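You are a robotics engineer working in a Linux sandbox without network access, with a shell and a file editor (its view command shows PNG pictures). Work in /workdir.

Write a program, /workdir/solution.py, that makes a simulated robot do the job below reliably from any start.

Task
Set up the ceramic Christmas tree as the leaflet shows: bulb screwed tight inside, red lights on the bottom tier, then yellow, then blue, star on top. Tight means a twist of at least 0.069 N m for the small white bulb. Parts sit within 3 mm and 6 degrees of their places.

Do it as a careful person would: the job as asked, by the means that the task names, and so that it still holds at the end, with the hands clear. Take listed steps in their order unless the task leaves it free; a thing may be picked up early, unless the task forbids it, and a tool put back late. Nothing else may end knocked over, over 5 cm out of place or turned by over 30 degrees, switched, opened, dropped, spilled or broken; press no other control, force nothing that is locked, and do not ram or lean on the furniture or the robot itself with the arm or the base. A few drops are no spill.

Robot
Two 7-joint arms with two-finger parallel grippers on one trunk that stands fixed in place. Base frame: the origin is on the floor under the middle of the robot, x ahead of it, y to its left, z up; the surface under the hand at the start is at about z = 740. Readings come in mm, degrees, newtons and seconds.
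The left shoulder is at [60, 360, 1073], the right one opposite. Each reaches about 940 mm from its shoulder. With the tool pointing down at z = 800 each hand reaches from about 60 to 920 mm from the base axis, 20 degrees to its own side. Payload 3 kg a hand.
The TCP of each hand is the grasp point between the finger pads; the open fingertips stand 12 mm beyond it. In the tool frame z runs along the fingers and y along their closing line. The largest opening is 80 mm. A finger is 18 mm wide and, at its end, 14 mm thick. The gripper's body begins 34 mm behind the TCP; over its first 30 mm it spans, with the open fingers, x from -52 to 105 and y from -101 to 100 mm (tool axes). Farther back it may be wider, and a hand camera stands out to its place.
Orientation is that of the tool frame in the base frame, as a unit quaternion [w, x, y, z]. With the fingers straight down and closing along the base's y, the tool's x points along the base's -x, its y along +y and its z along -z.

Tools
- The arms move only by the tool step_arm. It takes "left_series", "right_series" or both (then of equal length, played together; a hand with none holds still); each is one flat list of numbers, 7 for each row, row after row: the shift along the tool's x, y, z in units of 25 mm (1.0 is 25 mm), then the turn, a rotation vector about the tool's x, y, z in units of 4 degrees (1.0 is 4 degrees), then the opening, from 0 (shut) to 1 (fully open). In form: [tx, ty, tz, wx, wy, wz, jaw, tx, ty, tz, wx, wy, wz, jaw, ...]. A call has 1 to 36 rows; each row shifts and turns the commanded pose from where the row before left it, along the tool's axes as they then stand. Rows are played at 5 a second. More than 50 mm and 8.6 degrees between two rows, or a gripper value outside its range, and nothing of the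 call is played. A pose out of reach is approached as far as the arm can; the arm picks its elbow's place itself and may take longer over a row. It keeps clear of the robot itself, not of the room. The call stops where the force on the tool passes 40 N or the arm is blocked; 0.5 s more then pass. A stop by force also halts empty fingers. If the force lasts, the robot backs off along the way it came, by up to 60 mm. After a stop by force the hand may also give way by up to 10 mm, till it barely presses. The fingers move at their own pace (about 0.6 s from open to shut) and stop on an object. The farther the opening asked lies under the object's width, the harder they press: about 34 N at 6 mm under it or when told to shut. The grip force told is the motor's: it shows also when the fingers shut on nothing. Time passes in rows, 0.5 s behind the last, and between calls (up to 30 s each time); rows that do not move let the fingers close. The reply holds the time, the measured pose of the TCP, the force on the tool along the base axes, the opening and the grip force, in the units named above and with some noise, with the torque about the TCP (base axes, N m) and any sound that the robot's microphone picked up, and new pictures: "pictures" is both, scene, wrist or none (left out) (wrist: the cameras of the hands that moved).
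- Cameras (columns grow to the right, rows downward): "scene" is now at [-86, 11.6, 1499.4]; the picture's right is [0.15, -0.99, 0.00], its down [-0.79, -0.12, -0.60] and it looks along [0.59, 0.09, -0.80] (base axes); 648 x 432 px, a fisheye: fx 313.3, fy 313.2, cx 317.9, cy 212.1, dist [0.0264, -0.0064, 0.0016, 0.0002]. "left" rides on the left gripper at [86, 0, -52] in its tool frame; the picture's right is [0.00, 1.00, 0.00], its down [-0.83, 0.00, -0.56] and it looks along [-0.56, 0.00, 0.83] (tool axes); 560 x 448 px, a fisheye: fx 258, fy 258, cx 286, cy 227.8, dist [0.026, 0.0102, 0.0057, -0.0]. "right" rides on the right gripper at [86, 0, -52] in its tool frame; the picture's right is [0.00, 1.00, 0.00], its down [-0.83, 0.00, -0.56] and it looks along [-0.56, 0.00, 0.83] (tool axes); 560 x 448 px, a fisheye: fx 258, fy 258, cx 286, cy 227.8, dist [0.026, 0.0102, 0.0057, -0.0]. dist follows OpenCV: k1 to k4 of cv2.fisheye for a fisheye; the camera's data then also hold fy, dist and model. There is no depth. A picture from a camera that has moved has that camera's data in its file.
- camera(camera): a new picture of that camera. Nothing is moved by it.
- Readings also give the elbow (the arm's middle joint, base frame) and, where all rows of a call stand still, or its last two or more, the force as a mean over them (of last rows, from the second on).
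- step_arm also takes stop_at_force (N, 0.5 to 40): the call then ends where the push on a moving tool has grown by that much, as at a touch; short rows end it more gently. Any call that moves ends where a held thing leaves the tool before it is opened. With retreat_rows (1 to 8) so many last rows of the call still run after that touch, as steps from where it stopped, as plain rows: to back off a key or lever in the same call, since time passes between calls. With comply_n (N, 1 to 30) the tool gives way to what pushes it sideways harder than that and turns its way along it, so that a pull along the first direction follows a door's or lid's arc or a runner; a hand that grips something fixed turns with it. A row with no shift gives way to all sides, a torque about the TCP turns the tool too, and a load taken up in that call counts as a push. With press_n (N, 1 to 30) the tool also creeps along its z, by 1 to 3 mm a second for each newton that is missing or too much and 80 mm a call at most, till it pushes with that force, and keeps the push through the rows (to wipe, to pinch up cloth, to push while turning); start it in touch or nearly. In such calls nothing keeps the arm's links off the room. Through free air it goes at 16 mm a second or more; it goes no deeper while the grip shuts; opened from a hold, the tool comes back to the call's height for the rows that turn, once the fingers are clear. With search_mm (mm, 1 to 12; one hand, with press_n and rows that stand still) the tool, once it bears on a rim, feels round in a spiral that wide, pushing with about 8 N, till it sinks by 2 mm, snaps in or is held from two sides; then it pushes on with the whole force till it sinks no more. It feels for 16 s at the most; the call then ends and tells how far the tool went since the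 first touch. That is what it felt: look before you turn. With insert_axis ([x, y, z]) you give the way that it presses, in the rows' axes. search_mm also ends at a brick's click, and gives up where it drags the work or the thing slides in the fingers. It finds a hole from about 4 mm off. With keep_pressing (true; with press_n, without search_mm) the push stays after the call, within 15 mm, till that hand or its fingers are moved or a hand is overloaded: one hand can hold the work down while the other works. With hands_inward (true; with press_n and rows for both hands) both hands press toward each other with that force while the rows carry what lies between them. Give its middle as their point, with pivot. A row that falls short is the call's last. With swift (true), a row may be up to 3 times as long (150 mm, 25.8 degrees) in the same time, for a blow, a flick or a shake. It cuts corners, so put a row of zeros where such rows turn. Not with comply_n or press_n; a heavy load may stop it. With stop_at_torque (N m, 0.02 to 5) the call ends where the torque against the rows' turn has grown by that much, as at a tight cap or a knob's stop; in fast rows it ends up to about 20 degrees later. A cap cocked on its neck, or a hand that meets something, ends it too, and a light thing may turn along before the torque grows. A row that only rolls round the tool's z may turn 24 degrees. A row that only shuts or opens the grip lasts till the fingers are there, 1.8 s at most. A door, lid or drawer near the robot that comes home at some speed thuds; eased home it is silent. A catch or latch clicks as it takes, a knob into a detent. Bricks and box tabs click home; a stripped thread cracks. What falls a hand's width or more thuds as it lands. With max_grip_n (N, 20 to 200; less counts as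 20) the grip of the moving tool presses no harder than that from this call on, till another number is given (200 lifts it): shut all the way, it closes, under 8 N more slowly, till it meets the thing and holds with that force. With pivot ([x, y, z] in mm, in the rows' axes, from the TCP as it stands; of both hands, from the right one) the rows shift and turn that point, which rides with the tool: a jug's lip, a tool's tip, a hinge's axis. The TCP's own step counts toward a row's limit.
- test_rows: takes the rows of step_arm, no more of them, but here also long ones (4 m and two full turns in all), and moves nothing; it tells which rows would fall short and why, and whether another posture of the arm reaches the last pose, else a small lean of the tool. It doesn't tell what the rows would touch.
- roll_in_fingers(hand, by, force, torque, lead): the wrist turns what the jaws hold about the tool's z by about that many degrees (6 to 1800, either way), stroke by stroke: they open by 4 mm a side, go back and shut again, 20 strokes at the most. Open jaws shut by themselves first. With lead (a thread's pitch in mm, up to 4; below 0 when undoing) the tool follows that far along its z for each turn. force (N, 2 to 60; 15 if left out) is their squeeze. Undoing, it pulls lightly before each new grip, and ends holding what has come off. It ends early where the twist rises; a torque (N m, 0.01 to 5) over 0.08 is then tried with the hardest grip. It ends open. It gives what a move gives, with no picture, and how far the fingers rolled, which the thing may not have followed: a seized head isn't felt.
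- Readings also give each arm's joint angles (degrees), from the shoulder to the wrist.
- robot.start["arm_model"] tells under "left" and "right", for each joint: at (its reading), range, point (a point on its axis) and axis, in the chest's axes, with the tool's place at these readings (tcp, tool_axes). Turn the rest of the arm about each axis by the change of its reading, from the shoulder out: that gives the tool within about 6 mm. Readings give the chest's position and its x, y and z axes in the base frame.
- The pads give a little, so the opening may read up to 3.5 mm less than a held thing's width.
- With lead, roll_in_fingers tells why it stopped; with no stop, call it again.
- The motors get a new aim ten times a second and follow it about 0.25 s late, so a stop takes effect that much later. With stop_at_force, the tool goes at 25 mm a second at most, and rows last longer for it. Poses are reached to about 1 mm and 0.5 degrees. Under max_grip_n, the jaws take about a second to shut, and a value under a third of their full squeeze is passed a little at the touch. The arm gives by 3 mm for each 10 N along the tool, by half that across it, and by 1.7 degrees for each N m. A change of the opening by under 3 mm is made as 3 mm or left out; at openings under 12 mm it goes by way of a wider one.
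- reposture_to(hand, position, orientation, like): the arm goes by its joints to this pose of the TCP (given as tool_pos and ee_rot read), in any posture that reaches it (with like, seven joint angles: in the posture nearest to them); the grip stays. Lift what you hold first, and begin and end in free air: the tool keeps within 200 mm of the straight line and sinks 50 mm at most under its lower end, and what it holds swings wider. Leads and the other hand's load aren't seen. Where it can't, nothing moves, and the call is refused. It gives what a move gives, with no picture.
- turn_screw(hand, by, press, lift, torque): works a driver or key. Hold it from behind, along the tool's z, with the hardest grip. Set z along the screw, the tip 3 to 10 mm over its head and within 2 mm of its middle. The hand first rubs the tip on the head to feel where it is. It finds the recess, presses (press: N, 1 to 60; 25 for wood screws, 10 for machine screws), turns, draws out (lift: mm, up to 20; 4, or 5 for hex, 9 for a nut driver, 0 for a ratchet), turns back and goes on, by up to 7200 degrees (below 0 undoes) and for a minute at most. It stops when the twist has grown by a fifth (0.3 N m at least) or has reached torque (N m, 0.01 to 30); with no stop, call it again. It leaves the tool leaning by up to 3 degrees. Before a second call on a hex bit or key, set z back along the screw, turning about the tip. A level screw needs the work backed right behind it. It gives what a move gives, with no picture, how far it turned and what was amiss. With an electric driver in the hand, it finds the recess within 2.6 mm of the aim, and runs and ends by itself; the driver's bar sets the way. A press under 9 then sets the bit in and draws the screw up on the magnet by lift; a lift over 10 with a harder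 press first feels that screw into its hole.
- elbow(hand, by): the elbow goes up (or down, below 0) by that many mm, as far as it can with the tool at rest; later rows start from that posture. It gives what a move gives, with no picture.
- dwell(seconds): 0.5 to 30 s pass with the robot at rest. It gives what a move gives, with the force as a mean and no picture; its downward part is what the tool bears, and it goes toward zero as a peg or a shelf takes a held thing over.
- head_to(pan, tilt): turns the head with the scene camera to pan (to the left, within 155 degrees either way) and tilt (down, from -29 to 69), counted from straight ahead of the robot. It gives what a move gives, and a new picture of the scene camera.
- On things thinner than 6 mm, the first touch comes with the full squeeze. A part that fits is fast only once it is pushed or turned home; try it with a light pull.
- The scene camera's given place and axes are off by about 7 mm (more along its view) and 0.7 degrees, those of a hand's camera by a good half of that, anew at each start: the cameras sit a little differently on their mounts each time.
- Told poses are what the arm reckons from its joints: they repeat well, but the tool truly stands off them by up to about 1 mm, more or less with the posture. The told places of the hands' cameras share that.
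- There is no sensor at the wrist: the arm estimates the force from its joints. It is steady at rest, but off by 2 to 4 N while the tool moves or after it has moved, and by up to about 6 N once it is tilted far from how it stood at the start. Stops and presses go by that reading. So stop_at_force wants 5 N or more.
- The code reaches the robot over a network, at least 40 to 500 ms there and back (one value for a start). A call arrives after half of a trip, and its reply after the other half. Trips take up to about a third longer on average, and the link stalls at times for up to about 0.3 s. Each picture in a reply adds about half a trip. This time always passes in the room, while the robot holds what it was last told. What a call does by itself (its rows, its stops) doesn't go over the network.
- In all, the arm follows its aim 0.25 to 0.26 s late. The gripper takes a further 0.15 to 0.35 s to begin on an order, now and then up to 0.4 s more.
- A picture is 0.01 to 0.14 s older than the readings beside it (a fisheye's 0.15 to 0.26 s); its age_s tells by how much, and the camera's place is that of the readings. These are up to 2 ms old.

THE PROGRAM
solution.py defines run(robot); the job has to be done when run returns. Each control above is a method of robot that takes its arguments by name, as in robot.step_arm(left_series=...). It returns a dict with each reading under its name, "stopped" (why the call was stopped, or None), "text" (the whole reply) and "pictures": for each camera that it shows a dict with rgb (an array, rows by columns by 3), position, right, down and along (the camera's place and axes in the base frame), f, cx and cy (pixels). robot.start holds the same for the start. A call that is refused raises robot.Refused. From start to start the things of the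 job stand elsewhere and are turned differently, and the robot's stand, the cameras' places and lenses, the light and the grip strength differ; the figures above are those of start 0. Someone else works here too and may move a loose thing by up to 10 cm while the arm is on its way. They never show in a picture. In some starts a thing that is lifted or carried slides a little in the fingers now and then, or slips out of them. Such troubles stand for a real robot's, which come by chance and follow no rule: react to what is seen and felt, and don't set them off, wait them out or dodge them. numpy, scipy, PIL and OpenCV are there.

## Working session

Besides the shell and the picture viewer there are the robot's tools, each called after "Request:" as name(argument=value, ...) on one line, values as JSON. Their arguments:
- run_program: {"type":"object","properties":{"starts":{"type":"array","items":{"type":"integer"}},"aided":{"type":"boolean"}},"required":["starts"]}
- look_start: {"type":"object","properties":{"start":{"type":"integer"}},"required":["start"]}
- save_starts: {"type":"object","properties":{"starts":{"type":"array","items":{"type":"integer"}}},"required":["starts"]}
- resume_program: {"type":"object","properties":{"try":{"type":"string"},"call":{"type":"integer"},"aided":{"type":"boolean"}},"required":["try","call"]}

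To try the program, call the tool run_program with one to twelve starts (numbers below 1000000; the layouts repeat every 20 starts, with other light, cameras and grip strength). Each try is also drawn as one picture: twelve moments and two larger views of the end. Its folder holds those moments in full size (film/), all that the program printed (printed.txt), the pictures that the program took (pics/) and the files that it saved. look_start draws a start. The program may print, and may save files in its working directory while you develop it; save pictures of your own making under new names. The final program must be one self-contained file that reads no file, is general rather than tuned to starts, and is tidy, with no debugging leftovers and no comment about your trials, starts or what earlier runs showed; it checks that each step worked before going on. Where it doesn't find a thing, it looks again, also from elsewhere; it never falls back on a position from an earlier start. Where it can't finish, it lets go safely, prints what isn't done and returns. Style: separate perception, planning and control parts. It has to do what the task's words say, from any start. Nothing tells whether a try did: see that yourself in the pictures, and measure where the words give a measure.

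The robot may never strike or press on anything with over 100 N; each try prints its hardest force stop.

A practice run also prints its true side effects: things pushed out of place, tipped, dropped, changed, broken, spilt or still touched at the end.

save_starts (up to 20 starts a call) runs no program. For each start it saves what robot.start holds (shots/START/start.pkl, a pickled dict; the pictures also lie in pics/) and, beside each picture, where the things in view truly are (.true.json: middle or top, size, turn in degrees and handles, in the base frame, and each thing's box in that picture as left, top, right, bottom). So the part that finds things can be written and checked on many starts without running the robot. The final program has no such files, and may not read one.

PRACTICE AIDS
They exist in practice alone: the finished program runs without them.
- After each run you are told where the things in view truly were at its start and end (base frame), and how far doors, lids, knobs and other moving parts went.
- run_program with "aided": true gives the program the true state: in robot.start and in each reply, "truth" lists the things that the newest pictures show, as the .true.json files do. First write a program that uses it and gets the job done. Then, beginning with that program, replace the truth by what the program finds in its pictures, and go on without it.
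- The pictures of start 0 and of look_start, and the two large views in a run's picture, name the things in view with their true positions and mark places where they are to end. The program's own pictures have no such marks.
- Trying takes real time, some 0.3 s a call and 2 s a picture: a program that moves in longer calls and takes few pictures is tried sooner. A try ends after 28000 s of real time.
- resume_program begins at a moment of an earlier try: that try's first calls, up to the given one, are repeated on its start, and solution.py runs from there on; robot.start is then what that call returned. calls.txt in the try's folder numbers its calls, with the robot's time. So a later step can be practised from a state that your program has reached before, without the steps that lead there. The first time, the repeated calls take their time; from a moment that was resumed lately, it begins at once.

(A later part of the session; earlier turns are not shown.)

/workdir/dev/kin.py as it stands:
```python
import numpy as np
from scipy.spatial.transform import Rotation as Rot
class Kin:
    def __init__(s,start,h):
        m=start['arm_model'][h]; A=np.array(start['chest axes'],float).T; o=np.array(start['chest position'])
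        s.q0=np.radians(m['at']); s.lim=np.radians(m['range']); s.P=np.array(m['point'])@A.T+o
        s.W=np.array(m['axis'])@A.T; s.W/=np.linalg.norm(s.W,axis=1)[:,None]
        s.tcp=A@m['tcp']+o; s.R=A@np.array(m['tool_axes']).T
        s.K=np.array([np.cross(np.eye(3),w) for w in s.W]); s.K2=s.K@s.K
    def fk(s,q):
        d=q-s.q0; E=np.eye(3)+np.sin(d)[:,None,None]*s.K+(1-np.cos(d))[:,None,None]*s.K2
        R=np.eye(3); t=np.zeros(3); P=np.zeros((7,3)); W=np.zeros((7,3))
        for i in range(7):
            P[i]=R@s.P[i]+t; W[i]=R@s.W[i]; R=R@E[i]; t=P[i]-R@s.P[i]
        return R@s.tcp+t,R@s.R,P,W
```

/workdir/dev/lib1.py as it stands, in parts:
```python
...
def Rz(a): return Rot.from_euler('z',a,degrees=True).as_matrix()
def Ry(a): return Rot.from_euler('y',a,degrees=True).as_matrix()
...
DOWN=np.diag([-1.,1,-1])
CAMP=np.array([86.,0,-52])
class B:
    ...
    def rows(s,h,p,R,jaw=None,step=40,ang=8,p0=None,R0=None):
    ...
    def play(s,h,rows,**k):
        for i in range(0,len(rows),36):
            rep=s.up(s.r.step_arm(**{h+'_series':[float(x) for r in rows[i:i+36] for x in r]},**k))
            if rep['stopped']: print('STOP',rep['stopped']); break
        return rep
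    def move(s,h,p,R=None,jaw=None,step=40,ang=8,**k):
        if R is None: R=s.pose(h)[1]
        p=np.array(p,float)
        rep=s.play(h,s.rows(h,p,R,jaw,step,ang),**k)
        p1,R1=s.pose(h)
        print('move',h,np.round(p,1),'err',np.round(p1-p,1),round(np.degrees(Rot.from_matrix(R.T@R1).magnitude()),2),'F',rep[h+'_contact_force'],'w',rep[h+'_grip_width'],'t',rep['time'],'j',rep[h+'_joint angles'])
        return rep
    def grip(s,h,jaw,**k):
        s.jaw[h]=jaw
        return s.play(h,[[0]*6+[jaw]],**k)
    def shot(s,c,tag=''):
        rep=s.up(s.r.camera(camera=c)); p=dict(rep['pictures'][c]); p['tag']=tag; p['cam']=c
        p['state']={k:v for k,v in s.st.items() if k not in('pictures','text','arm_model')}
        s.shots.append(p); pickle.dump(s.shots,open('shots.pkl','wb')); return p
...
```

Request:
run_program(starts=[0])

```text
start 0: the program ran to its end; ended at 62 s after 36 calls; force stops 0; side effects: none; picture: runs/012_start0/film.png
truly, at the start (base frame, mm): tree base middle [552.0, -7.0, 770.0], turned -117.0 degrees; ceramic tree middle [494.0, 219.0, 842.0], turned 27.0 degrees; red peg light middle [476.0, -182.0, 766.0], turned 146.0 degrees; red peg light middle [717.0, -135.0, 766.0], turned -9.0 degrees; red peg light middle [642.0, -395.0, 757.0], turned 80.0 degrees; red peg light middle [665.0, -102.0, 766.0], turned -177.0 degrees; red peg light middle [434.0, -302.0, 757.0], turned 46.0 degrees; yellow peg light middle [494.0, -133.0, 766.0], turned 51.0 degrees; yellow peg light middle [498.0, -396.0, 757.0], turned -76.0 degrees; yellow peg light middle [717.0, 1.0, 766.0], turned -162.0 degrees; yellow peg light middle [552.0, -320.0, 766.0], turned -100.0 degrees; blue peg light middle [456.0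, -140.0, 757.0], turned 53.0 degrees; blue peg light middle [701.0, -48.0, 766.0], turned 36.0 degrees; blue peg light middle [487.0, -227.0, 766.0], turned -99.0 degrees; orange star middle [640.0, -330.0, 780.0], turned -90.0 degrees; small white bulb middle [675.0, 197.0, 759.0], turned 1.0 degrees
truly, at the end (base frame, mm): tree base middle [552.0, -7.0, 770.0], turned -117.0 degrees; ceramic tree middle [494.0, 219.0, 842.0], turned 27.0 degrees; red peg light middle [476.0, -182.0, 766.0], turned 146.0 degrees; red peg light middle [717.0, -135.0, 766.0], turned -9.0 degrees; red peg light middle [642.0, -395.0, 757.0], turned 80.0 degrees; red peg light middle [665.0, -102.0, 766.0], turned -177.0 degrees; red peg light middle [434.0, -302.0, 757.0], turned 46.0 degrees; yellow peg light middle [494.0, -133.0, 766.0], turned 51.0 degrees; yellow peg light middle [498.0, -396.0, 757.0], turned -76.0 degrees; yellow peg light middle [717.0, 1.0, 766.0], turned -162.0 degrees; yellow peg light middle [552.0, -320.0, 766.0], turned -100.0 degrees; blue peg light middle [456.0, -140.0, 757.0], turned 53.0 degrees; blue peg light middle [701.0, -48.0, 766.0], turned 36.0 degrees; blue peg light middle [487.0, -227.0, 766.0], turned -99.0 degrees; orange star middle [640.0, -330.0, 780.0], turned -90.0 degrees; small white bulb middle [675.0, 197.0, 759.0], turned 1.0 degrees
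.2 -0.3] [-0.2  0.3  0.2] [-0. -0. -0.] [43.5, 0.0, -23.2, 150.1, 87.0, 4.8, -95.4]
[ 0.1 -0.2  0.6] [-0.1 -0.1  0.2] [-0. -0. -0.] [22.0, -20.1, 2.3, 165.3, 36.8, 6.0, -41.3]
[-0.4 -1.   0.2] [-0.5 -0.7  0.2] [-0. -0. -0.] [36.9, -7.3, -13.7, 155.9, 53.0, 2.3, -59.5]
[0.2 0.1 0.2] [-0.   0.1  0.1] [-0. -0. -0.] [42.4, 5.7, -17.4, 144.4, 86.2, 4.0, -89.6]
[ 0.   0.5 -0.5] [-0.1  0.  -0.3] [-0. -0. -0.] [33.0, -9.5, -20.1, 154.8, 45.4, 7.7, -61.4]
[ 0.1 -0.5 -0.4] [ 0.3 -0.6 -0.2] [-0. -0. -0.] [38.1, -11.7, -11.6, 161.9, 48.8, -0.6, -52.8]
[0.5 0.4 0.2] [ 0.1 -0.4 -0.1] [-0. -0. -0.] [39.2, -8.6, -17.5, 157.4, 57.3, 2.2, -65.7]
[ 0.5 -0.  -0.6] [ 0.6  0.1 -0.5] [-0. -0. -0.] [38.7, -8.8, -17.1, 157.5, 56.4, 2.2, -64.7]
[-0.6 -0.2 -0.5] [-0.5 -0.2 -0.4] [-0. -0. -0.] [38.2, -9.0, -16.8, 157.7, 55.5, 2.3, -64.1]
[-0.1 -0.4 -0.1] [-0.3 -0.4  0. ] [-0. -0. -0.] [38.5, -8.7, -17.0, 157.4, 56.0, 2.4, -64.4]
[10, 10, 0, 120, 0, 50, 10] [ 623. -261.  979.] -> [11.4, 9.9, -1.5, 120.1, 0.4, 50.0, 9.7] [-0.1 -0.   0.1] 2.7 None head pan, tilt: [8.5, 53.2]
     [-0.2  0.1  0.2] [11.4, 9.9, -1.5, 120.1, 0.4, 50.0, 9.6]
[40, 10, 0, 120, 30, 50, -60] [472.  52. 990.] -> [35.9, 10.0, 4.3, 120.1, 29.1, 49.4, -59.2] [0.  0.4 0.1] 2.5 None head pan, tilt: [8.5, 53.2]
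     [0.3 0.  0. ] [35.9, 10.0, 4.3, 120.2, 29.2, 49.4, -59.2]
[-10, 20, 10, 130, -40, 40, 90] [ 574. -394.  839.] -> [-9.2, 19.9, 9.2, 130.1, -39.8, 39.8, 89.7] [ 0.1 -0.1  0.2] 4.6 None head pan, tilt: [8.5, 53.2]
     [0.2 0.1 0.2] [-9.2, 19.9, 9.2, 130.0, -39.7, 39.9, 89.7]
[-10, 20, 10, 130, -40, 40, 95] [ 574. -394.  839.] -> [-8.5, 19.9, 8.4, 130.1, -39.5, 39.6, 94.7] [0.3 0.3 0.1] 1.1 None head pan, tilt: [8.5, 53.2]
     [0.3 0.2 0.1] [-8.5, 19.9, 8.5, 130.1, -39.5, 39.6, 94.7]
[30, 0, 0, 140, 150, 30, -180] [533. -71. 992.] -> [18.1, 0.1, 11.9, 139.9, 149.8, 29.9, -179.9] [-0.1  0.6  0. ] 7.4 None head pan, tilt: [8.5, 53.2]
     [0.1 0.3 0. ] [18.1, 0.1, 11.9, 139.9, 149.7, 29.9, -179.9]
[10, 10, 0, 120, 0, 50, 10] [ 623. -261.  979.] -> [11.3, 10.1, -1.4, 119.8, 0.6, 50.2, 9.6] [ 0.4 -0.3 -0.3] 5.4 None head pan, tilt: [8.5, 53.2]
     [ 0.4 -0.2 -0.2] [11.3, 10.1, -1.4, 119.9, 0.6, 50.2, 9.6]
[40, 10, -30, 120, 0, 50, 10] [ 625. -264.  993.] -> [39.6, 10.0, -29.6, 120.0, -0.1, 50.0, 10.1] [-0.1 -0.  -0.4] 1.8 None head pan, tilt: [8.5, 53.2]
     [-0. -0.  0.] [39.5, 10.0, -29.5, 120.0, -0.2, 50.1, 10.2]
{'stopped': None, 'text': 'every row is in reach', 'every row is in reach': '', 'pictures': {}}
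```

```bash
cd /workdir; head -14 runs/012_start0/printed.txt | cut -c1-250
```

```text
move left [ 400.  400. 1100.] err [-0.8 -0.4 -0.9] 0.26 F [0.9, 0.7, -0.3] w 79.9 t 2.0 j [4.0, -39.4, -9.3, 150.5, -6.3, 68.6, -1.1]
[ 0.2 -0.2 -0.3] [-0.2  0.3  0.2] [-0. -0. -0.] [43.5, 0.0, -23.2, 150.1, 87.0, 4.8, -95.4]
[ 0.1 -0.2  0.6] [-0.1 -0.1  0.2] [-0. -0. -0.] [22.0, -20.1, 2.3, 165.3, 36.8, 6.0, -41.3]
[-0.4 -1.   0.2] [-0.5 -0.7  0.2] [-0. -0. -0.] [36.9, -7.3, -13.7, 155.9, 53.0, 2.3, -59.5]
[0.2 0.1 0.2] [-0.   0.1  0.1] [-0. -0. -0.] [42.4, 5.7, -17.4, 144.4, 86.2, 4.0, -89.6]
[ 0.   0.5 -0.5] [-0.1  0.  -0.3] [-0. -0. -0.] [33.0, -9.5, -20.1, 154.8, 45.4, 7.7, -61.4]
[ 0.1 -0.5 -0.4] [ 0.3 -0.6 -0.2] [-0. -0. -0.] [38.1, -11.7, -11.6, 161.9, 48.8, -0.6, -52.8]
[0.5 0.4 0.2] [ 0.1 -0.4 -0.1] [-0. -0. -0.] [39.2, -8.6, -17.5, 157.4, 57.3, 2.2, -65.7]
[ 0.5 -0.  -0.6] [ 0.6  0.1 -0.5] [-0. -0. -0.] [38.7, -8.8, -17.1, 157.5, 56.4, 2.2, -64.7]
[-0.6 -0.2 -0.5] [-0.5 -0.2 -0.4] [-0. -0. -0.] [38.2, -9.0, -16.8, 157.7, 55.5, 2.3, -64.1]
[-0.1 -0.4 -0.1] [-0.3 -0.4  0. ] [-0. -0. -0.] [38.5, -8.7, -17.0, 157.4, 56.0, 2.4, -64.4]
[10, 10, 0, 120, 0, 50, 10] [ 623. -261.  979.] -> [11.4, 9.9, -1.5, 120.1, 0.4, 50.0, 9.7] [-0.1 -0.   0.1] 2.7 None head pan, tilt: [8.5, 53.2]
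     [-0.2  0.1  0.2] [11.4, 9.9, -1.5, 120.1, 0.4, 50.0, 9.6]
[40, 10, 0, 120, 30, 50, -60] [472.  52. 990.] -> [35.9, 10.0, 4.3, 120.1, 29.1, 49.4, -59.2] [0.  0.4 0.1] 2.5 None head pan, tilt: [8.5, 53.2]
```

```bash
cd /workdir; cat dev/lib1.py dev/kin.py > solution.py; cat >> solution.py <<'E'
def run(robot):
    b=B(robot); T0=robot.start['truth']
    tree=np.array([t for t in T0 if t['name']=='ceramic tree'][0]['centre'])
    def still(h,n=2): b.play(h,[[0]*6+[b.jaw[h]]]*n)
    def view(h,target,dist,az,el,tag):
        R=Rz(az)@Ry(el-56)@DOWN; al=R@np.array([-0.56,0,0.83]); p=np.array(target)-al*dist-R@CAMP
        if 'in reach' not in robot.test_rows(**{h+'_series':[float(x) for r in b.rows(h,p,R,step=300,ang=60) for x in r]})['text'][:30]: return
        b.move(h,p,R); still(h); b.shot(h,tag)
    park={'left':[330,520,1100],'right':[330,-480,1100]}
    for h in park: b.move(h,park[h],DOWN)
    for h,sg in(('left',-1),('right',1)):
        b.move(h,[430,-sg*230,1050],Rz(sg*20)@Ry(40)@DOWN)
        for j in (0,0.25,0.6,1):
            b.grip(h,j); still(h); b.shot(h,'jaw')
        b.move(h,[tree[0]-60,tree[1]-sg*100,1080],DOWN)
        for az in (-20,20,60,100):
            b.move(h,[tree[0]-60,tree[1]-sg*100,1080],Rz(sg*az)@DOWN)
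            for dist,el in((240,80),(240,56),(290,56),(270,38),(290,56)): view(h,tree+[0,0,10],dist,sg*az,el,'tree')
        b.move(h,[tree[0]-60,tree[1]-sg*100,1080],DOWN)
        b.move(h,park[h],DOWN)
    star=np.array([t for t in T0 if 'star' in t['name']][0]['centre'])
    b.move('right',star+[0,0,150],DOWN)
    for az,el in((0,56),(0,32),(45,40),(90,36),(90,56),(0,85)): view('right',star,170,az,el,'star')
    b.move('right',star+[0,0,250],DOWN)
    base=np.array([t for t in T0 if 'base' in t['name']][0]['centre'])
    for az,el,d in((30,85,260),(30,56,240),(30,30,260)): view('right',base,d,az,el,'base')
    for dy in(-200,0,200):
        b.move('right',[star[0]-110,star[1]+180+dy,1060],Ry(30)@DOWN); still('right'); b.shot('right','tray')
    b.move('right',park['right'],DOWN)
    for dy in(0,200):
        b.move('left',[star[0]-110,star[1]+750-dy,1060],Ry(30)@DOWN); still('left'); b.shot('left','tray')
    b.move('left',[star[0]-50,star[1]+750,1100],Rz(-60)@DOWN); still('left'); b.shot('left','leaflet')
E
```

```text
(no output)
```

Request:
run_program(starts=[0,11,14,17,6], aided=true)

```text
start 0: the program ran to its end; ended at 249 s after 250 calls; force stops 0; side effects: none; picture: runs/013_start0/film.png
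truly, at the start (base frame, mm): tree base middle [552.0, -7.0, 770.0], turned -117.0 degrees; ceramic tree middle [494.0, 219.0, 842.0], turned 27.0 degrees; red peg light middle [476.0, -182.0, 766.0], turned 146.0 degrees; red peg light middle [717.0, -135.0, 766.0], turned -9.0 degrees; red peg light middle [642.0, -395.0, 757.0], turned 80.0 degrees; red peg light middle [665.0, -102.0, 766.0], turned -177.0 degrees; red peg light middle [434.0, -302.0, 757.0], turned 46.0 degrees; yellow peg light middle [494.0, -133.0, 766.0], turned 51.0 degrees; yellow peg light middle [498.0, -396.0, 757.0], turned -76.0 degrees; yellow peg light middle [717.0, 1.0, 766.0], turned -162.0 degrees; yellow peg light middle [552.0, -320.0, 766.0], turned -100.0 degrees; blue peg light middle [456.0, -140.0, 757.0], turned 53.0 degrees; blue peg light middle [701.0, -48.0, 766.0], turned 36.0 degrees; blue peg light middle [487.0, -227.0, 766.0], turned -99.0 degrees; orange star middle [640.0, -330.0, 780.0], turned -90.0 degrees; small white bulb middle [675.0, 197.0, 759.0], turned 1.0 degrees
truly, at the end (base frame, mm): tree base middle [552.0, -7.0, 770.0], turned -117.0 degrees; ceramic tree middle [494.0, 219.0, 842.0], turned 27.0 degrees; red peg light middle [476.0, -182.0, 766.0], turned 146.0 degrees; red peg light middle [717.0, -135.0, 766.0], turned -9.0 degrees; red peg light middle [642.0, -395.0, 757.0], turned 80.0 degrees; red peg light middle [665.0, -102.0, 766.0], turned -177.0 degrees; red peg light middle [434.0, -302.0, 757.0], turned 46.0 degrees; yellow peg light middle [494.0, -133.0, 766.0], turned 51.0 degrees; yellow peg light middle [498.0, -396.0, 757.0], turned -76.0 degrees; yellow peg light middle [717.0, 1.0, 766.0], turned -162.0 degrees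; yellow peg light middle [552.0, -320.0, 766.0], turned -100.0 degrees; blue peg light middle [456.0, -140.0, 757.0], turned 53.0 degrees; blue peg light middle [701.0, -48.0, 766.0], turned 36.0 degrees; blue peg light middle [487.0, -227.0, 766.0], turned -99.0 degrees; orange star middle [640.0, -330.0, 780.0], turned -90.0 degrees; small white bulb middle [675.0, 197.0, 759.0], turned 1.0 degrees
-18.6, 77.0, -5.6]
move right [ 640. -330.  930.] err [ 0.3 -0.4 -1. ] 0.43 F [-0.2, 1.2, -0.3] w 79.9 t 186.4 j [21.5, 17.0, -19.0, 119.6, 7.4, 44.7, -2.2]
move right [ 630.8 -330.   869.1] err [ 0.8 -0.1  0.2] 0.26 F [-1.1, -1.5, 0.8] w 79.9 t 187.7 j [20.2, 22.3, -17.1, 122.4, 10.3, 36.7, -4.1]
move right [ 595.4 -330.   857.7] err [-0.1  0.4 -0.6] 0.53 F [0.4, -0.2, 1.3] w 79.9 t 191.0 j [12.4, 17.9, -4.8, 143.7, 20.0, -5.8, -11.8]
move right [ 616.4 -353.6  863.1] err [-0.3 -0.2  0.4] 0.45 F [-0.5, 0.2, -0.1] w 79.9 t 194.6 j [-25.5, 19.7, 24.8, 133.6, 12.7, 17.9, -59.9]
move right [ 640.  -369.1  860.6] err [0.5 0.3 0.3] 0.39 F [-1.0, -0.3, 0.3] w 79.9 t 198.3 j [-38.0, 29.3, 34.1, 119.3, 5.9, 38.8, -102.0]
move right [ 640.  -339.2  869.1] err [ 0.5 -0.3  0.9] 0.49 F [0.6, -0.4, -0.1] w 79.9 t 201.4 j [-20.3, 24.0, 22.3, 120.7, -14.2, 37.5, -78.4]
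move right [ 675.2 -330.   862.4] err [-0.5  0.2 -0.5] 0.46 F [-1.5, -1.1, 1.0] w 79.9 t 206.3 j [-1.6, 44.4, 5.4, 81.2, -2.3, 83.8, 4.2]
move right [ 640. -330. 1030.] err [-0.4  0.  -0.7] 0.32 F [1.3, 0.6, -0.3] w 79.9 t 209.7 j [-3.0, 7.7, 6.2, 115.2, -1.0, 56.9, 3.9]
move right [575.6   6.6 942.2] err [-2.2 -0.2  0.9] 0.23 F [-0.5, -1.2, -1.6] w 79.9 t 212.8 j [22.1, 43.1, 18.4, 73.3, -8.3, 94.5, 10.4]
move right [510.1 -31.2 917.2] err [ 1.7 -0.6 -0.1] 0.37 F [0.6, -0.9, -0.5] w 79.9 t 215.9 j [15.5, 14.9, 20.7, 125.0, -7.5, 41.4, 10.9]
move right [443.4 -69.7 891.1] err [-0.8 -0.  -0.2] 0.38 F [-0.4, -0.4, 0.8] w 79.9 t 219.6 j [36.6, 7.2, -10.1, 147.7, -72.4, -2.5, 70.1]
move right [ 530. -350. 1060.] err [ 0.9 -0.3 -0.7] 0.43 F [0.1, 0.9, 0.8] w 79.9 t 224.2 j [4.9, 6.1, -4.1, 110.1, 0.9, 93.4, 0.3]
move right [ 530. -150. 1060.] err [-0.1  0.4 -0.6] 0.34 F [0.2, -0.2, -0.9] w 79.9 t 227.6 j [15.4, 12.8, 5.3, 101.6, 8.7, 94.1, 19.2]
move right [ 530.   50. 1060.] err [ 1.1 -0.9  0.5] 0.21 F [1.0, 0.7, 0.4] w 79.9 t 231.6 j [26.5, 31.4, 11.9, 75.0, 12.0, 98.1, 37.1]
move right [ 330. -480. 1100.] err [-0.4  0.9  1.2] 0.16 F [0.4, 0.7, -0.4] w 79.9 t 238.3 j [-1.4, -51.9, -18.6, 155.8, -15.1, 75.0, -9.1]
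move left [ 530.  420. 1060.] err [-0.4 -1.2  0.3] 0.16 F [-0.8, 0.9, 2.7] w 79.9 t 240.2 j [6.1, 6.9, -12.4, 109.3, -1.8, 93.8, -6.5]
move left [ 530.  220. 1060.] err [0.3 0.  0.1] 0.25 F [0.8, 2.7, 1.7] w 79.9 t 243.4 j [16.1, 9.1, -2.5, 106.2, 6.9, 94.0, 12.2]
move left [ 590.  420. 1100.] err [-0.4  0.4  0.8] 0.34 F [1.4, -0.4, -0.2] w 79.9 t 247.5 j [5.5, -3.8, -11.7, 118.4, -1.2, 65.3, -65.7]

start 11: the program ran to its end; ended at 213 s after 205 calls; force stops 0; side effects: none; picture: runs/013_start11/film.png
truly, at the start (base frame, mm): tree base middle [494.0, -32.0, 770.0], turned -47.0 degrees; ceramic tree middle [480.0, 181.0, 842.0], turned 77.0 degrees; red peg light middle [656.0, -35.0, 766.0], turned 144.0 degrees; red peg light middle [596.0, -254.0, 766.0], turned 103.0 degrees; red peg light middle [730.0, -192.0, 757.0], turned -110.0 degrees; red peg light middle [485.0, -140.0, 766.0], turned -126.0 degrees; red peg light middle [446.0, -337.0, 757.0], turned 59.0 degrees; yellow peg light middle [541.0, -296.0, 766.0], turned 97.0 degrees; yellow peg light middle [691.0, -28.0, 766.0], turned -158.0 degrees; yellow peg light middle [673.0, -381.0, 766.0], turned -102.0 degrees; yellow peg light middle [719.0, -229.0, 766.0], turned 131.0 degrees; blue peg light middle [610.0, -358.0, 766.0], turned -105.0 degrees; blue peg light middle [744.0, -124.0, 746.0], turned -102.0 degrees; blue peg light middle [710.0, -278.0, 766.0], turned 113.0 degrees; orange star middle [640.0, -380.0, 780.0], turned -90.0 degrees; small white bulb middle [563.0, 385.0, 759.0], turned -52.0 degrees
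truly, at the end (base frame, mm): tree base middle [494.0, -32.0, 770.0], turned -47.0 degrees; ceramic tree middle [480.0, 181.0, 842.0], turned 77.0 degrees; red peg light middle [656.0, -35.0, 766.0], turned 144.0 degrees; red peg light middle [596.0, -254.0, 766.0], turned 103.0 degrees; red peg light middle [730.0, -192.0, 757.0], turned -110.0 degrees; red peg light middle [485.0, -140.0, 766.0], turned -126.0 degrees; red peg light middle [446.0, -337.0, 757.0], turned 59.0 degrees; yellow peg light middle [541.0, -296.0, 766.0], turned 97.0 degrees; yellow peg light middle [691.0, -28.0, 766.0], turned -158.0 degrees; yellow peg light middle [673.0, -381.0, 766.0], turned -102.0 degrees; yellow peg light middle [719.0, -229.0, 766.0], turned 131.0 degrees; blue peg light middle [610.0, -358.0, 766.0], turned -105.0 degrees; blue peg light middle [744.0, -124.0, 746.0], turned -102.0 degrees; blue peg light middle [710.0, -278.0, 766.0], turned 113.0 degrees; orange star middle [640.0, -380.0, 780.0], turned -90.0 degrees; small white bulb middle [563.0, 385.0, 759.0], turned -52.0 degrees
 [ 0.9 -0.  -0.4] 0.26 F [0.9, 0.1, 0.3] w 79.9 t 159.9 j [33.2, 22.3, 24.0, 101.2, -10.5, 58.9, 41.1]
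move right [ 408.2  154.9 1040.7] err [-0.6 -0.5  0.7] 0.26 F [0.1, 0.5, 0.5] w 79.9 t 163.4 j [32.6, 15.2, 25.5, 104.9, -7.6, 61.3, 40.9]
move right [371.8 141.6 995.5] err [-0.3  0.3 -0.4] 0.37 F [-0.6, 0.2, 0.8] w 79.9 t 167.0 j [36.6, 7.6, 23.4, 125.5, -25.1, 35.8, 58.8]
move right [ 408.2  154.9 1040.7] err [0.1 0.  0.6] 0.2 F [0.8, -0.4, 0.1] w 79.9 t 170.7 j [32.8, 15.4, 25.2, 104.4, -7.5, 61.7, 40.7]
move right [ 420.   81. 1080.] err [-0.4 -0.3 -0.2] 0.28 F [-0.3, -0.2, 0.2] w 79.9 t 174.3 j [24.5, 3.7, 26.8, 113.0, -1.8, 63.8, -8.2]
move right [ 487.8  194.6 1006.2] err [-0.8 -0.9 -0.7] 0.44 F [1.5, -0.8, 1.8] w 79.9 t 177.1 j [47.5, 63.1, 19.9, 27.6, -18.8, 114.6, -3.4]
move right [ 420.   81. 1080.] err [ 63.7 106.8 -67.8] 42.91 F [0.9, -0.1, 0.6] w 79.9 t 181.9 j [50.8, 73.9, 39.5, 6.3, -41.1, 123.3, -9.1]
move right [ 420.   81. 1080.] err [ 63.9 106.7 -67.8] 66.45 F [1.0, -0.1, 0.4] w 79.9 t 184.8 j [50.8, 73.9, 39.5, 6.3, -41.1, 123.3, -9.1]
move right [ 330. -480. 1100.] err [154.6 666.4 -86.4] 65.88 F [1.3, -0.6, 0.8] w 79.9 t 185.9 j [50.3, 74.3, 49.1, 6.1, -50.3, 123.8, -8.4]
move right [ 640. -380.  930.] err [-154.2  564.8   83.9] 65.52 F [2.0, -0.2, 0.8] w 79.9 t 186.9 j [49.3, 74.1, 54.3, 7.4, -55.0, 124.1, -7.3]
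move right [ 640. -380. 1030.] err [-153.1  563.6  -16.4] 65.61 F [1.7, 0.0, 0.8] w 79.9 t 190.3 j [49.2, 74.5, 58.9, 7.0, -59.7, 124.4, -7.5]
move right [ 530. -400. 1060.] err [-42.2 581.6 -46.2] 62.05 F [2.1, -0.1, 0.9] w 79.9 t 192.4 j [49.3, 74.9, 63.0, 6.3, -64.0, 124.9, -7.9]
move right [ 530. -200. 1060.] err [-40.9 379.5 -45.5] 61.01 F [2.2, -0.4, 0.5] w 79.9 t 195.2 j [49.0, 75.1, 67.7, 6.1, -68.3, 125.3, -6.9]
move right [ 530.    0. 1060.] err [-39.6 174.9 -43.5] 59.09 F [1.7, -0.3, 1.3] w 79.9 t 198.3 j [48.6, 75.2, 71.7, 5.7, -71.7, 126.2, -5.5]
move right [ 330. -480. 1100.] err [160.7 654.7 -83.4] 63.04 F [1.7, -0.5, 1.5] w 79.9 t 201.1 j [48.5, 75.2, 71.7, 5.8, -71.7, 126.2, -5.5]
move left [ 530.  370. 1060.] err [-0.5 -1.3 -0.6] 0.54 F [-1.6, -0.5, 1.2] w 79.9 t 204.5 j [106.3, -45.8, -88.6, 107.4, -32.2, 105.5, 30.4]
move left [ 530.  170. 1060.] err [  0.3 178.4  -0.7] 0.47 F [-2.1, -0.2, 0.3] w 79.9 t 207.9 j [109.9, -59.4, -82.6, 106.1, -39.9, 111.8, 40.7]
move left [ 590.  370. 1100.] err [-59.7 -21.3 -40.9] 66.25 F [-2.0, 0.1, -0.6] w 79.9 t 210.8 j [109.7, -59.5, -82.6, 106.2, -39.8, 111.6, 40.5]

start 14: the program ran to its end; ended at 214 s after 247 calls; force stops 0; side effects: none; picture: runs/013_start14/film.png
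truly, at the start (base frame, mm): tree base middle [581.0, -15.0, 770.0], turned -91.0 degrees; ceramic tree middle [597.0, 178.0, 842.0], turned 59.0 degrees; red peg light middle [701.0, -333.0, 766.0], turned 69.0 degrees; red peg light middle [568.0, -129.0, 766.0], turned -162.0 degrees; red peg light middle [615.0, -221.0, 766.0], turned 59.0 degrees; red peg light middle [634.0, -422.0, 766.0], turned 171.0 degrees; red peg light middle [447.0, -340.0, 757.0], turned -74.0 degrees; yellow peg light middle [693.0, -155.0, 766.0], turned 83.0 degrees; yellow peg light middle [462.0, -149.0, 757.0], turned 131.0 degrees; yellow peg light middle [471.0, -211.0, 766.0], turned -16.0 degrees; yellow peg light middle [689.0, -248.0, 766.0], turned -45.0 degrees; blue peg light middle [550.0, -220.0, 755.0], turned -90.0 degrees; blue peg light middle [529.0, -97.0, 766.0], turned -130.0 degrees; blue peg light middle [685.0, -208.0, 766.0], turned -69.0 degrees; orange star middle [641.0, -376.0, 780.0], turned -91.0 degrees; small white bulb middle [528.0, 396.0, 759.0], turned 132.0 degrees
truly, at the end (base frame, mm): tree base middle [581.0, -15.0, 770.0], turned -91.0 degrees; ceramic tree middle [597.0, 178.0, 842.0], turned 59.0 degrees; red peg light middle [701.0, -333.0, 766.0], turned 69.0 degrees; red peg light middle [568.0, -129.0, 766.0], turned -162.0 degrees; red peg light middle [615.0, -221.0, 766.0], turned 59.0 degrees; red peg light middle [634.0, -422.0, 766.0], turned 171.0 degrees; red peg light middle [447.0, -340.0, 757.0], turned -74.0 degrees; yellow peg light middle [693.0, -155.0, 766.0], turned 83.0 degrees; yellow peg light middle [462.0, -149.0, 757.0], turned 131.0 degrees; yellow peg light middle [471.0, -211.0, 766.0], turned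 -16.0 degrees; yellow peg light middle [689.0, -248.0, 766.0], turned -45.0 degrees; blue peg light middle [550.0, -220.0, 755.0], turned -90.0 degrees; blue peg light middle [529.0, -97.0, 766.0], turned -130.0 degrees; blue peg light middle [685.0, -208.0, 766.0], turned -69.0 degrees; orange star middle [641.0, -376.0, 780.0], turned -91.0 degrees; small white bulb middle [528.0, 396.0, 759.0], turned 132.0 degrees
-14.2, 73.9, -10.4]
move right [ 641. -376.  930.] err [-1.8 -0.5  1.3] 0.28 F [1.4, -1.0, 0.9] w 80.1 t 160.0 j [10.9, 15.9, -12.9, 120.2, 5.3, 44.4, -5.4]
move right [ 631.8 -376.   869.1] err [ 0.5  0.5 -0.2] 0.34 F [2.6, -0.1, 0.9] w 80.1 t 161.8 j [10.4, 21.8, -11.8, 122.4, 6.8, 36.6, -6.2]
move right [ 596.4 -376.   857.7] err [-0.2  0.4  0. ] 0.33 F [1.9, 0.6, -0.8] w 80.1 t 164.4 j [-2.6, 17.6, 4.5, 143.7, 19.4, -5.8, -18.1]
move right [ 617.4 -399.6  863.1] err [-1.1 -0.9 -0.7] 0.33 F [1.5, -1.2, 0.5] w 80.1 t 167.4 j [-35.3, 21.1, 29.2, 132.5, 8.6, 19.6, -61.8]
move right [ 641.  -415.1  860.6] err [0.5 0.7 0.2] 0.24 F [0.5, -1.8, -0.7] w 80.1 t 170.4 j [-46.0, 31.7, 37.8, 117.5, 0.9, 40.9, -102.7]
move right [ 641.  -385.2  869.1] err [ 0.  -0.7 -0.4] 0.48 F [1.9, -1.8, -1.9] w 80.1 t 172.8 j [-29.0, 25.1, 26.5, 120.3, -17.6, 38.2, -80.4]
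move right [ 676.2 -376.   862.4] err [1.  0.6 0.5] 0.49 F [1.4, -0.6, -1.2] w 80.1 t 177.0 j [-7.4, 44.5, 8.4, 81.1, -6.1, 83.8, 2.7]
move right [ 641. -376. 1030.] err [-1.  -1.2  0.1] 0.16 F [2.5, -2.2, -1.0] w 80.1 t 179.8 j [-11.4, 7.8, 10.1, 114.9, -1.7, 57.3, -0.4]
move right [604.6  -1.4 942.2] err [-0.4 -0.1  1. ] 0.29 F [-0.3, -0.7, -0.1] w 80.1 t 182.4 j [19.0, 49.1, 22.8, 64.0, -12.9, 98.7, 9.9]
move right [539.1 -39.2 917.2] err [0.2 0.2 0.3] 0.26 F [1.4, 0.3, -1.0] w 80.1 t 185.1 j [8.2, 18.3, 26.2, 120.9, -12.0, 43.0, 12.2]
move right [472.4 -77.7 891.1] err [-0.4 -0.2  0.5] 0.23 F [1.0, -1.9, 1.8] w 80.1 t 188.0 j [31.0, 9.0, -6.2, 147.3, -56.9, -4.0, 52.6]
move right [ 531. -396. 1060.] err [-0.8 -0.5  1. ] 0.37 F [2.1, -0.5, -0.5] w 80.1 t 192.2 j [-23.6, 6.7, 20.8, 109.6, -3.5, 94.0, -1.2]
move right [ 531. -196. 1060.] err [-0.6  1.2  0.7] 0.26 F [-0.2, -1.0, -0.7] w 80.1 t 195.1 j [-10.7, 11.4, 28.8, 104.9, 3.8, 93.4, 18.1]
move right [ 531.    4. 1060.] err [-0.3  0.3 -0.2] 0.2 F [0.3, -0.3, 0.0] w 80.1 t 197.8 j [4.7, 29.8, 35.7, 83.4, 2.0, 95.6, 39.9]
move right [ 330. -480. 1100.] err [ 0.3 -0.4 -0.6] 0.47 F [2.2, 1.0, -0.5] w 80.1 t 202.4 j [-22.6, -48.8, -1.4, 156.3, -0.8, 72.4, -23.6]
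move left [ 531.  374. 1060.] err [-0.7  1.2  1.2] 0.35 F [0.6, -2.5, -0.1] w 80.1 t 205.1 j [5.7, 6.4, -7.6, 109.5, 0.0, 94.4, -2.0]
move left [ 531.  174. 1060.] err [-0.7  0.3  0.2] 0.41 F [-0.3, -0.7, 0.8] w 80.1 t 208.6 j [16.0, 11.1, 2.0, 103.6, 8.5, 93.8, 16.7]
move left [ 591.  374. 1100.] err [ 1.2 -1.4  0. ] 0.54 F [0.5, -1.3, -0.5] w 80.1 t 212.9 j [5.3, -3.8, -6.5, 118.7, -0.4, 65.1, -61.6]

start 17: the program ran to its end; ended at 241 s after 247 calls; force stops 0; side effects: none; picture: runs/013_start17/film.png
truly, at the start (base frame, mm): tree base middle [506.0, -14.0, 770.0], turned 171.0 degrees; ceramic tree middle [598.0, 202.0, 842.0], turned -89.0 degrees; red peg light middle [698.0, -402.0, 766.0], turned -127.0 degrees; red peg light middle [725.0, -199.0, 766.0], turned 22.0 degrees; red peg light middle [625.0, -306.0, 766.0], turned -28.0 degrees; red peg light middle [620.0, -180.0, 766.0], turned -130.0 degrees; red peg light middle [427.0, -302.0, 746.0], turned -64.0 degrees; yellow peg light middle [688.0, -129.0, 766.0], turned -48.0 degrees; yellow peg light middle [697.0, -171.0, 766.0], turned -69.0 degrees; yellow peg light middle [715.0, -232.0, 766.0], turned 109.0 degrees; yellow peg light middle [473.0, -258.0, 766.0], turned -104.0 degrees; blue peg light middle [611.0, 82.0, 766.0], turned -4.0 degrees; blue peg light middle [690.0, 42.0, 766.0], turned 174.0 degrees; blue peg light middle [741.0, -80.0, 747.0], turned 105.0 degrees; orange star middle [652.0, -372.0, 780.0], turned -89.0 degrees; small white bulb middle [561.0, 362.0, 759.0], turned -8.0 degrees
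truly, at the end (base frame, mm): tree base middle [506.0, -14.0, 770.0], turned 171.0 degrees; ceramic tree middle [598.0, 202.0, 842.0], turned -89.0 degrees; red peg light middle [698.0, -402.0, 766.0], turned -127.0 degrees; red peg light middle [625.0, -306.0, 766.0], turned -28.0 degrees; red peg light middle [620.0, -180.0, 766.0], turned -130.0 degrees; red peg light middle [427.0, -302.0, 746.0], turned -64.0 degrees; yellow peg light middle [688.0, -129.0, 766.0], turned -48.0 degrees; yellow peg light middle [697.0, -171.0, 766.0], turned -69.0 degrees; yellow peg light middle [473.0, -258.0, 766.0], turned -104.0 degrees; blue peg light middle [611.0, 82.0, 766.0], turned -4.0 degrees; blue peg light middle [690.0, 42.0, 766.0], turned 174.0 degrees; blue peg light middle [741.0, -80.0, 747.0], turned 105.0 degrees; orange star middle [652.0, -372.0, 780.0], turned -89.0 degrees; small white bulb middle [561.0, 362.0, 759.0], turned -8.0 degrees
75.3, -8.4]
move right [ 652. -372.  930.] err [ 0.1 -2.5 -1.1] 0.32 F [-0.6, 0.2, 0.3] w 80.0 t 176.8 j [14.0, 18.4, -16.0, 117.1, 6.7, 45.5, -5.9]
move right [ 642.8 -372.   869.1] err [ 0.3  0.  -0.5] 0.26 F [0.0, -0.1, 1.7] w 80.0 t 178.1 j [13.1, 23.5, -14.3, 120.1, 9.1, 37.4, -7.3]
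move right [ 607.4 -372.   857.7] err [-0.3  0.3  0.1] 0.37 F [-0.5, 0.0, 2.2] w 80.0 t 181.3 j [1.1, 18.7, 1.8, 141.4, 22.8, -4.4, -20.1]
move right [ 628.4 -395.6  863.1] err [-0.5  0.5  0.4] 0.27 F [0.0, -0.5, 1.1] w 80.0 t 184.9 j [-27.5, 21.2, 22.6, 130.2, 13.2, 20.6, -64.2]
move right [ 652.  -411.1  860.6] err [-0.2  0.4 -0.3] 0.42 F [-0.2, -1.0, 2.0] w 80.0 t 188.5 j [-38.7, 31.0, 31.1, 115.1, 6.0, 42.2, -105.5]
move right [ 652.  -381.2  869.1] err [0.6 0.1 1. ] 0.18 F [0.1, 0.0, 1.2] w 80.0 t 191.6 j [-22.0, 25.4, 20.2, 117.9, -13.6, 38.7, -83.0]
move right [ 687.2 -372.   862.4] err [-0.4  0.2 -0.6] 0.17 F [-0.7, -1.0, 4.2] w 80.0 t 196.4 j [-3.2, 46.3, 3.1, 77.8, -2.4, 84.9, 0.3]
move right [ 652. -372. 1030.] err [-0.2  0.4 -0.6] 0.26 F [-0.2, -1.6, 0.2] w 80.0 t 199.6 j [-4.6, 9.7, 3.7, 112.4, -0.6, 58.0, -0.5]
move right [ 5.296e+02 -4.000e-01  9.422e+02] err [ 0.2 -0.9  0.4] 0.46 F [-0.2, 0.2, 2.7] w 80.0 t 202.7 j [21.3, 34.9, 19.2, 87.2, -6.3, 88.7, 11.7]
move right [464.1 -38.2 917.2] err [0.  0.8 0.2] 0.17 F [1.1, -0.6, -0.1] w 80.0 t 205.9 j [17.2, 8.6, 21.3, 133.6, -4.9, 38.5, 12.0]
move right [397.4 -76.7 891.1] err [-1.5  0.2  0.8] 0.63 F [-0.7, -0.8, 1.6] w 80.0 t 209.6 j [19.2, 2.7, 9.1, 150.8, -93.5, -0.4, 92.1]
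move right [ 542. -392. 1060.] err [ 1.6  0.6 -0.2] 0.36 F [-2.2, -0.3, 2.1] w 80.0 t 214.6 j [21.7, 9.6, -26.3, 106.7, 1.5, 94.6, -6.0]
move right [ 542. -192. 1060.] err [ 0.6  0.7 -0.4] 0.32 F [0.7, -1.6, 2.3] w 80.0 t 217.7 j [34.6, 13.3, -20.4, 101.4, 11.2, 95.5, 11.9]
move right [ 542.    8. 1060.] err [ 0.9 -0.2  0.6] 0.17 F [-0.1, 0.4, 0.8] w 80.0 t 221.7 j [40.4, 28.6, -11.4, 78.8, 19.9, 99.7, 27.9]
move right [ 330. -480. 1100.] err [-0.3 -0.5 -1.4] 0.28 F [-0.7, 1.0, 2.2] w 80.0 t 227.4 j [15.5, -58.0, -31.9, 154.9, -26.8, 79.9, 2.2]
move left [ 542.  378. 1060.] err [-2.2  0.6  0.4] 0.23 F [0.2, -0.8, 0.5] w 80.0 t 230.2 j [3.3, 7.9, -5.4, 107.6, -0.5, 94.4, -2.4]
move left [ 542.  178. 1060.] err [-0.2  1.3 -0.3] 0.25 F [0.5, -0.8, 0.0] w 80.0 t 235.0 j [13.6, 12.9, 3.7, 101.2, 7.9, 94.6, 16.3]
move left [ 602.  378. 1100.] err [0.1 0.6 0.5] 0.55 F [0.5, -0.4, 0.8] w 80.0 t 239.7 j [2.2, -2.1, -4.0, 116.7, -0.5, 65.4, -62.0]

start 6: the program ran to its end; ended at 265 s after 247 calls; force stops 0; side effects: none; picture: runs/013_start6/film.png
truly, at the start (base frame, mm): tree base middle [458.0, 112.0, 770.0], turned -79.0 degrees; ceramic tree middle [645.0, 201.0, 842.0], turned 1.0 degrees; red peg light middle [597.0, -292.0, 766.0], turned 85.0 degrees; red peg light middle [701.0, 12.0, 766.0], turned 146.0 degrees; red peg light middle [665.0, 68.0, 766.0], turned 21.0 degrees; red peg light middle [557.0, -167.0, 766.0], turned 80.0 degrees; red peg light middle [511.0, -329.0, 766.0], turned 166.0 degrees; yellow peg light middle [520.0, -33.0, 766.0], turned -97.0 degrees; yellow peg light middle [570.0, -2.0, 766.0], turned 13.0 degrees; yellow peg light middle [681.0, -228.0, 766.0], turned 100.0 degrees; yellow peg light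 middle [693.0, -52.0, 766.0], turned 166.0 degrees; blue peg light middle [624.0, -190.0, 766.0], turned 4.0 degrees; blue peg light middle [619.0, -318.0, 766.0], turned -105.0 degrees; blue peg light middle [646.0, -8.0, 766.0], turned 95.0 degrees; orange star middle [656.0, -282.0, 780.0], turned -88.0 degrees; small white bulb middle [560.0, 488.0, 759.0], turned 56.0 degrees
truly, at the end (base frame, mm): tree base middle [458.0, 112.0, 770.0], turned -79.0 degrees; ceramic tree middle [645.0, 201.0, 842.0], turned 1.0 degrees; red peg light middle [597.0, -292.0, 766.0], turned 85.0 degrees; red peg light middle [701.0, 12.0, 766.0], turned 146.0 degrees; red peg light middle [665.0, 68.0, 766.0], turned 21.0 degrees; red peg light middle [557.0, -167.0, 766.0], turned 80.0 degrees; red peg light middle [511.0, -329.0, 766.0], turned 166.0 degrees; yellow peg light middle [520.0, -33.0, 766.0], turned -97.0 degrees; yellow peg light middle [570.0, -2.0, 766.0], turned 13.0 degrees; yellow peg light middle [681.0, -228.0, 766.0], turned 100.0 degrees; yellow peg light middle [693.0, -52.0, 766.0], turned 166.0 degrees; blue peg light middle [624.0, -190.0, 766.0], turned 4.0 degrees; blue peg light middle [619.0, -318.0, 766.0], turned -105.0 degrees; blue peg light middle [646.0, -8.0, 766.0], turned 95.0 degrees; orange star middle [656.0, -282.0, 780.0], turned -88.0 degrees; small white bulb middle [560.0, 488.0, 759.0], turned 56.0 degrees
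 155.4, -14.2, 74.8, -10.2]
move right [ 656. -282.  930.] err [-0.6 -0.9  0.5] 0.38 F [1.1, 1.0, 0.4] w 80.1 t 197.4 j [13.4, 18.8, -6.3, 115.4, 3.2, 45.9, 5.1]
move right [ 646.8 -282.   869.1] err [ 0.4 -0.1  0.3] 0.26 F [-0.8, -1.5, 0.5] w 80.1 t 198.9 j [13.4, 24.0, -5.8, 118.1, 3.5, 38.0, 5.2]
move right [ 611.4 -282.   857.7] err [-0.1  0.8 -0.5] 0.42 F [-0.4, 0.3, 0.1] w 80.1 t 202.3 j [21.8, 20.0, -13.1, 140.4, -2.3, -3.8, 13.2]
move right [ 632.4 -305.6  863.1] err [-0.6  0.9 -0.3] 0.3 F [-0.6, -1.1, 0.4] w 80.1 t 207.1 j [-31.5, 24.6, 34.2, 130.6, -6.1, 17.4, -40.6]
move right [ 656.  -321.1  860.6] err [ 0.2 -0.1  0.8] 0.39 F [-1.2, -1.1, -0.8] w 80.1 t 211.1 j [-45.0, 36.8, 46.4, 116.9, -9.9, 38.0, -86.8]
move right [ 656.  -291.2  869.1] err [-0.2 -0.6 -0.7] 0.2 F [0.0, -0.7, -2.3] w 80.1 t 214.4 j [-26.7, 30.0, 34.3, 115.7, -25.0, 41.5, -67.1]
move right [ 691.2 -282.   862.4] err [0.2 0.9 0.7] 0.64 F [-1.9, -0.4, 0.1] w 80.1 t 219.4 j [-4.8, 49.5, 15.6, 73.7, -7.1, 87.2, 11.3]
move right [ 656. -282. 1030.] err [-1.2 -0.1 -0.3] 0.28 F [-0.3, 0.1, -0.9] w 80.1 t 223.0 j [-11.8, 11.8, 20.4, 110.5, -5.0, 58.5, 10.8]
move right [481.6 125.6 942.2] err [ 0.4 -0.5 -0.4] 0.34 F [0.9, -0.4, -0.7] w 80.1 t 226.5 j [25.2, 48.0, 32.6, 70.5, -12.4, 94.5, 26.4]
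move right [416.1  87.8 917.2] err [0.7 0.4 0.9] 0.5 F [-0.4, 0.5, 0.2] w 80.1 t 229.9 j [16.4, 19.3, 35.8, 121.9, -16.5, 42.9, 32.7]
move right [349.4  49.3 891.1] err [-0.9  0.3 -0.4] 0.18 F [-0.6, 0.0, 0.9] w 80.1 t 233.6 j [31.9, 8.5, 17.0, 143.5, -72.6, 10.9, 88.3]
move right [ 546. -302. 1060.] err [ 0.4  0.5 -0.1] 0.27 F [-1.5, 0.3, -1.6] w 80.1 t 238.5 j [5.6, 9.4, 0.0, 105.7, 2.8, 94.6, 4.8]
move right [ 546. -102. 1060.] err [ 0.8 -1.2  0.6] 0.26 F [-0.6, -0.6, -0.9] w 80.1 t 242.7 j [16.2, 18.7, 8.3, 93.3, 9.5, 95.7, 23.6]
move right [ 546.   98. 1060.] err [ 0.3 -0.5  0.2] 0.42 F [-0.6, -1.6, 1.3] w 80.1 t 246.3 j [29.7, 42.9, 13.5, 56.7, 10.4, 104.0, 42.2]
move right [ 330. -480. 1100.] err [ 0.9 -0.2 -3. ] 0.49 F [0.4, 0.8, -0.9] w 80.1 t 251.9 j [-0.7, -51.4, -19.7, 155.8, -15.3, 74.6, -9.2]
move left [ 546.  468. 1060.] err [-1.   1.9  2.1] 0.33 F [1.0, 1.6, 0.4] w 80.1 t 254.6 j [-4.5, 10.4, -6.5, 104.2, -4.2, 94.8, -10.2]
move left [ 546.  268. 1060.] err [0.1 0.1 0.1] 0.42 F [0.4, 1.9, 0.5] w 80.1 t 259.0 j [6.3, 10.1, 2.7, 104.8, 4.1, 94.6, 8.7]
move left [ 606.  468. 1100.] err [0.  0.4 0.4] 0.32 F [-0.2, -0.2, 0.0] w 80.1 t 263.2 j [-5.6, 0.5, -5.7, 113.4, 0.1, 66.3, -71.4]
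```

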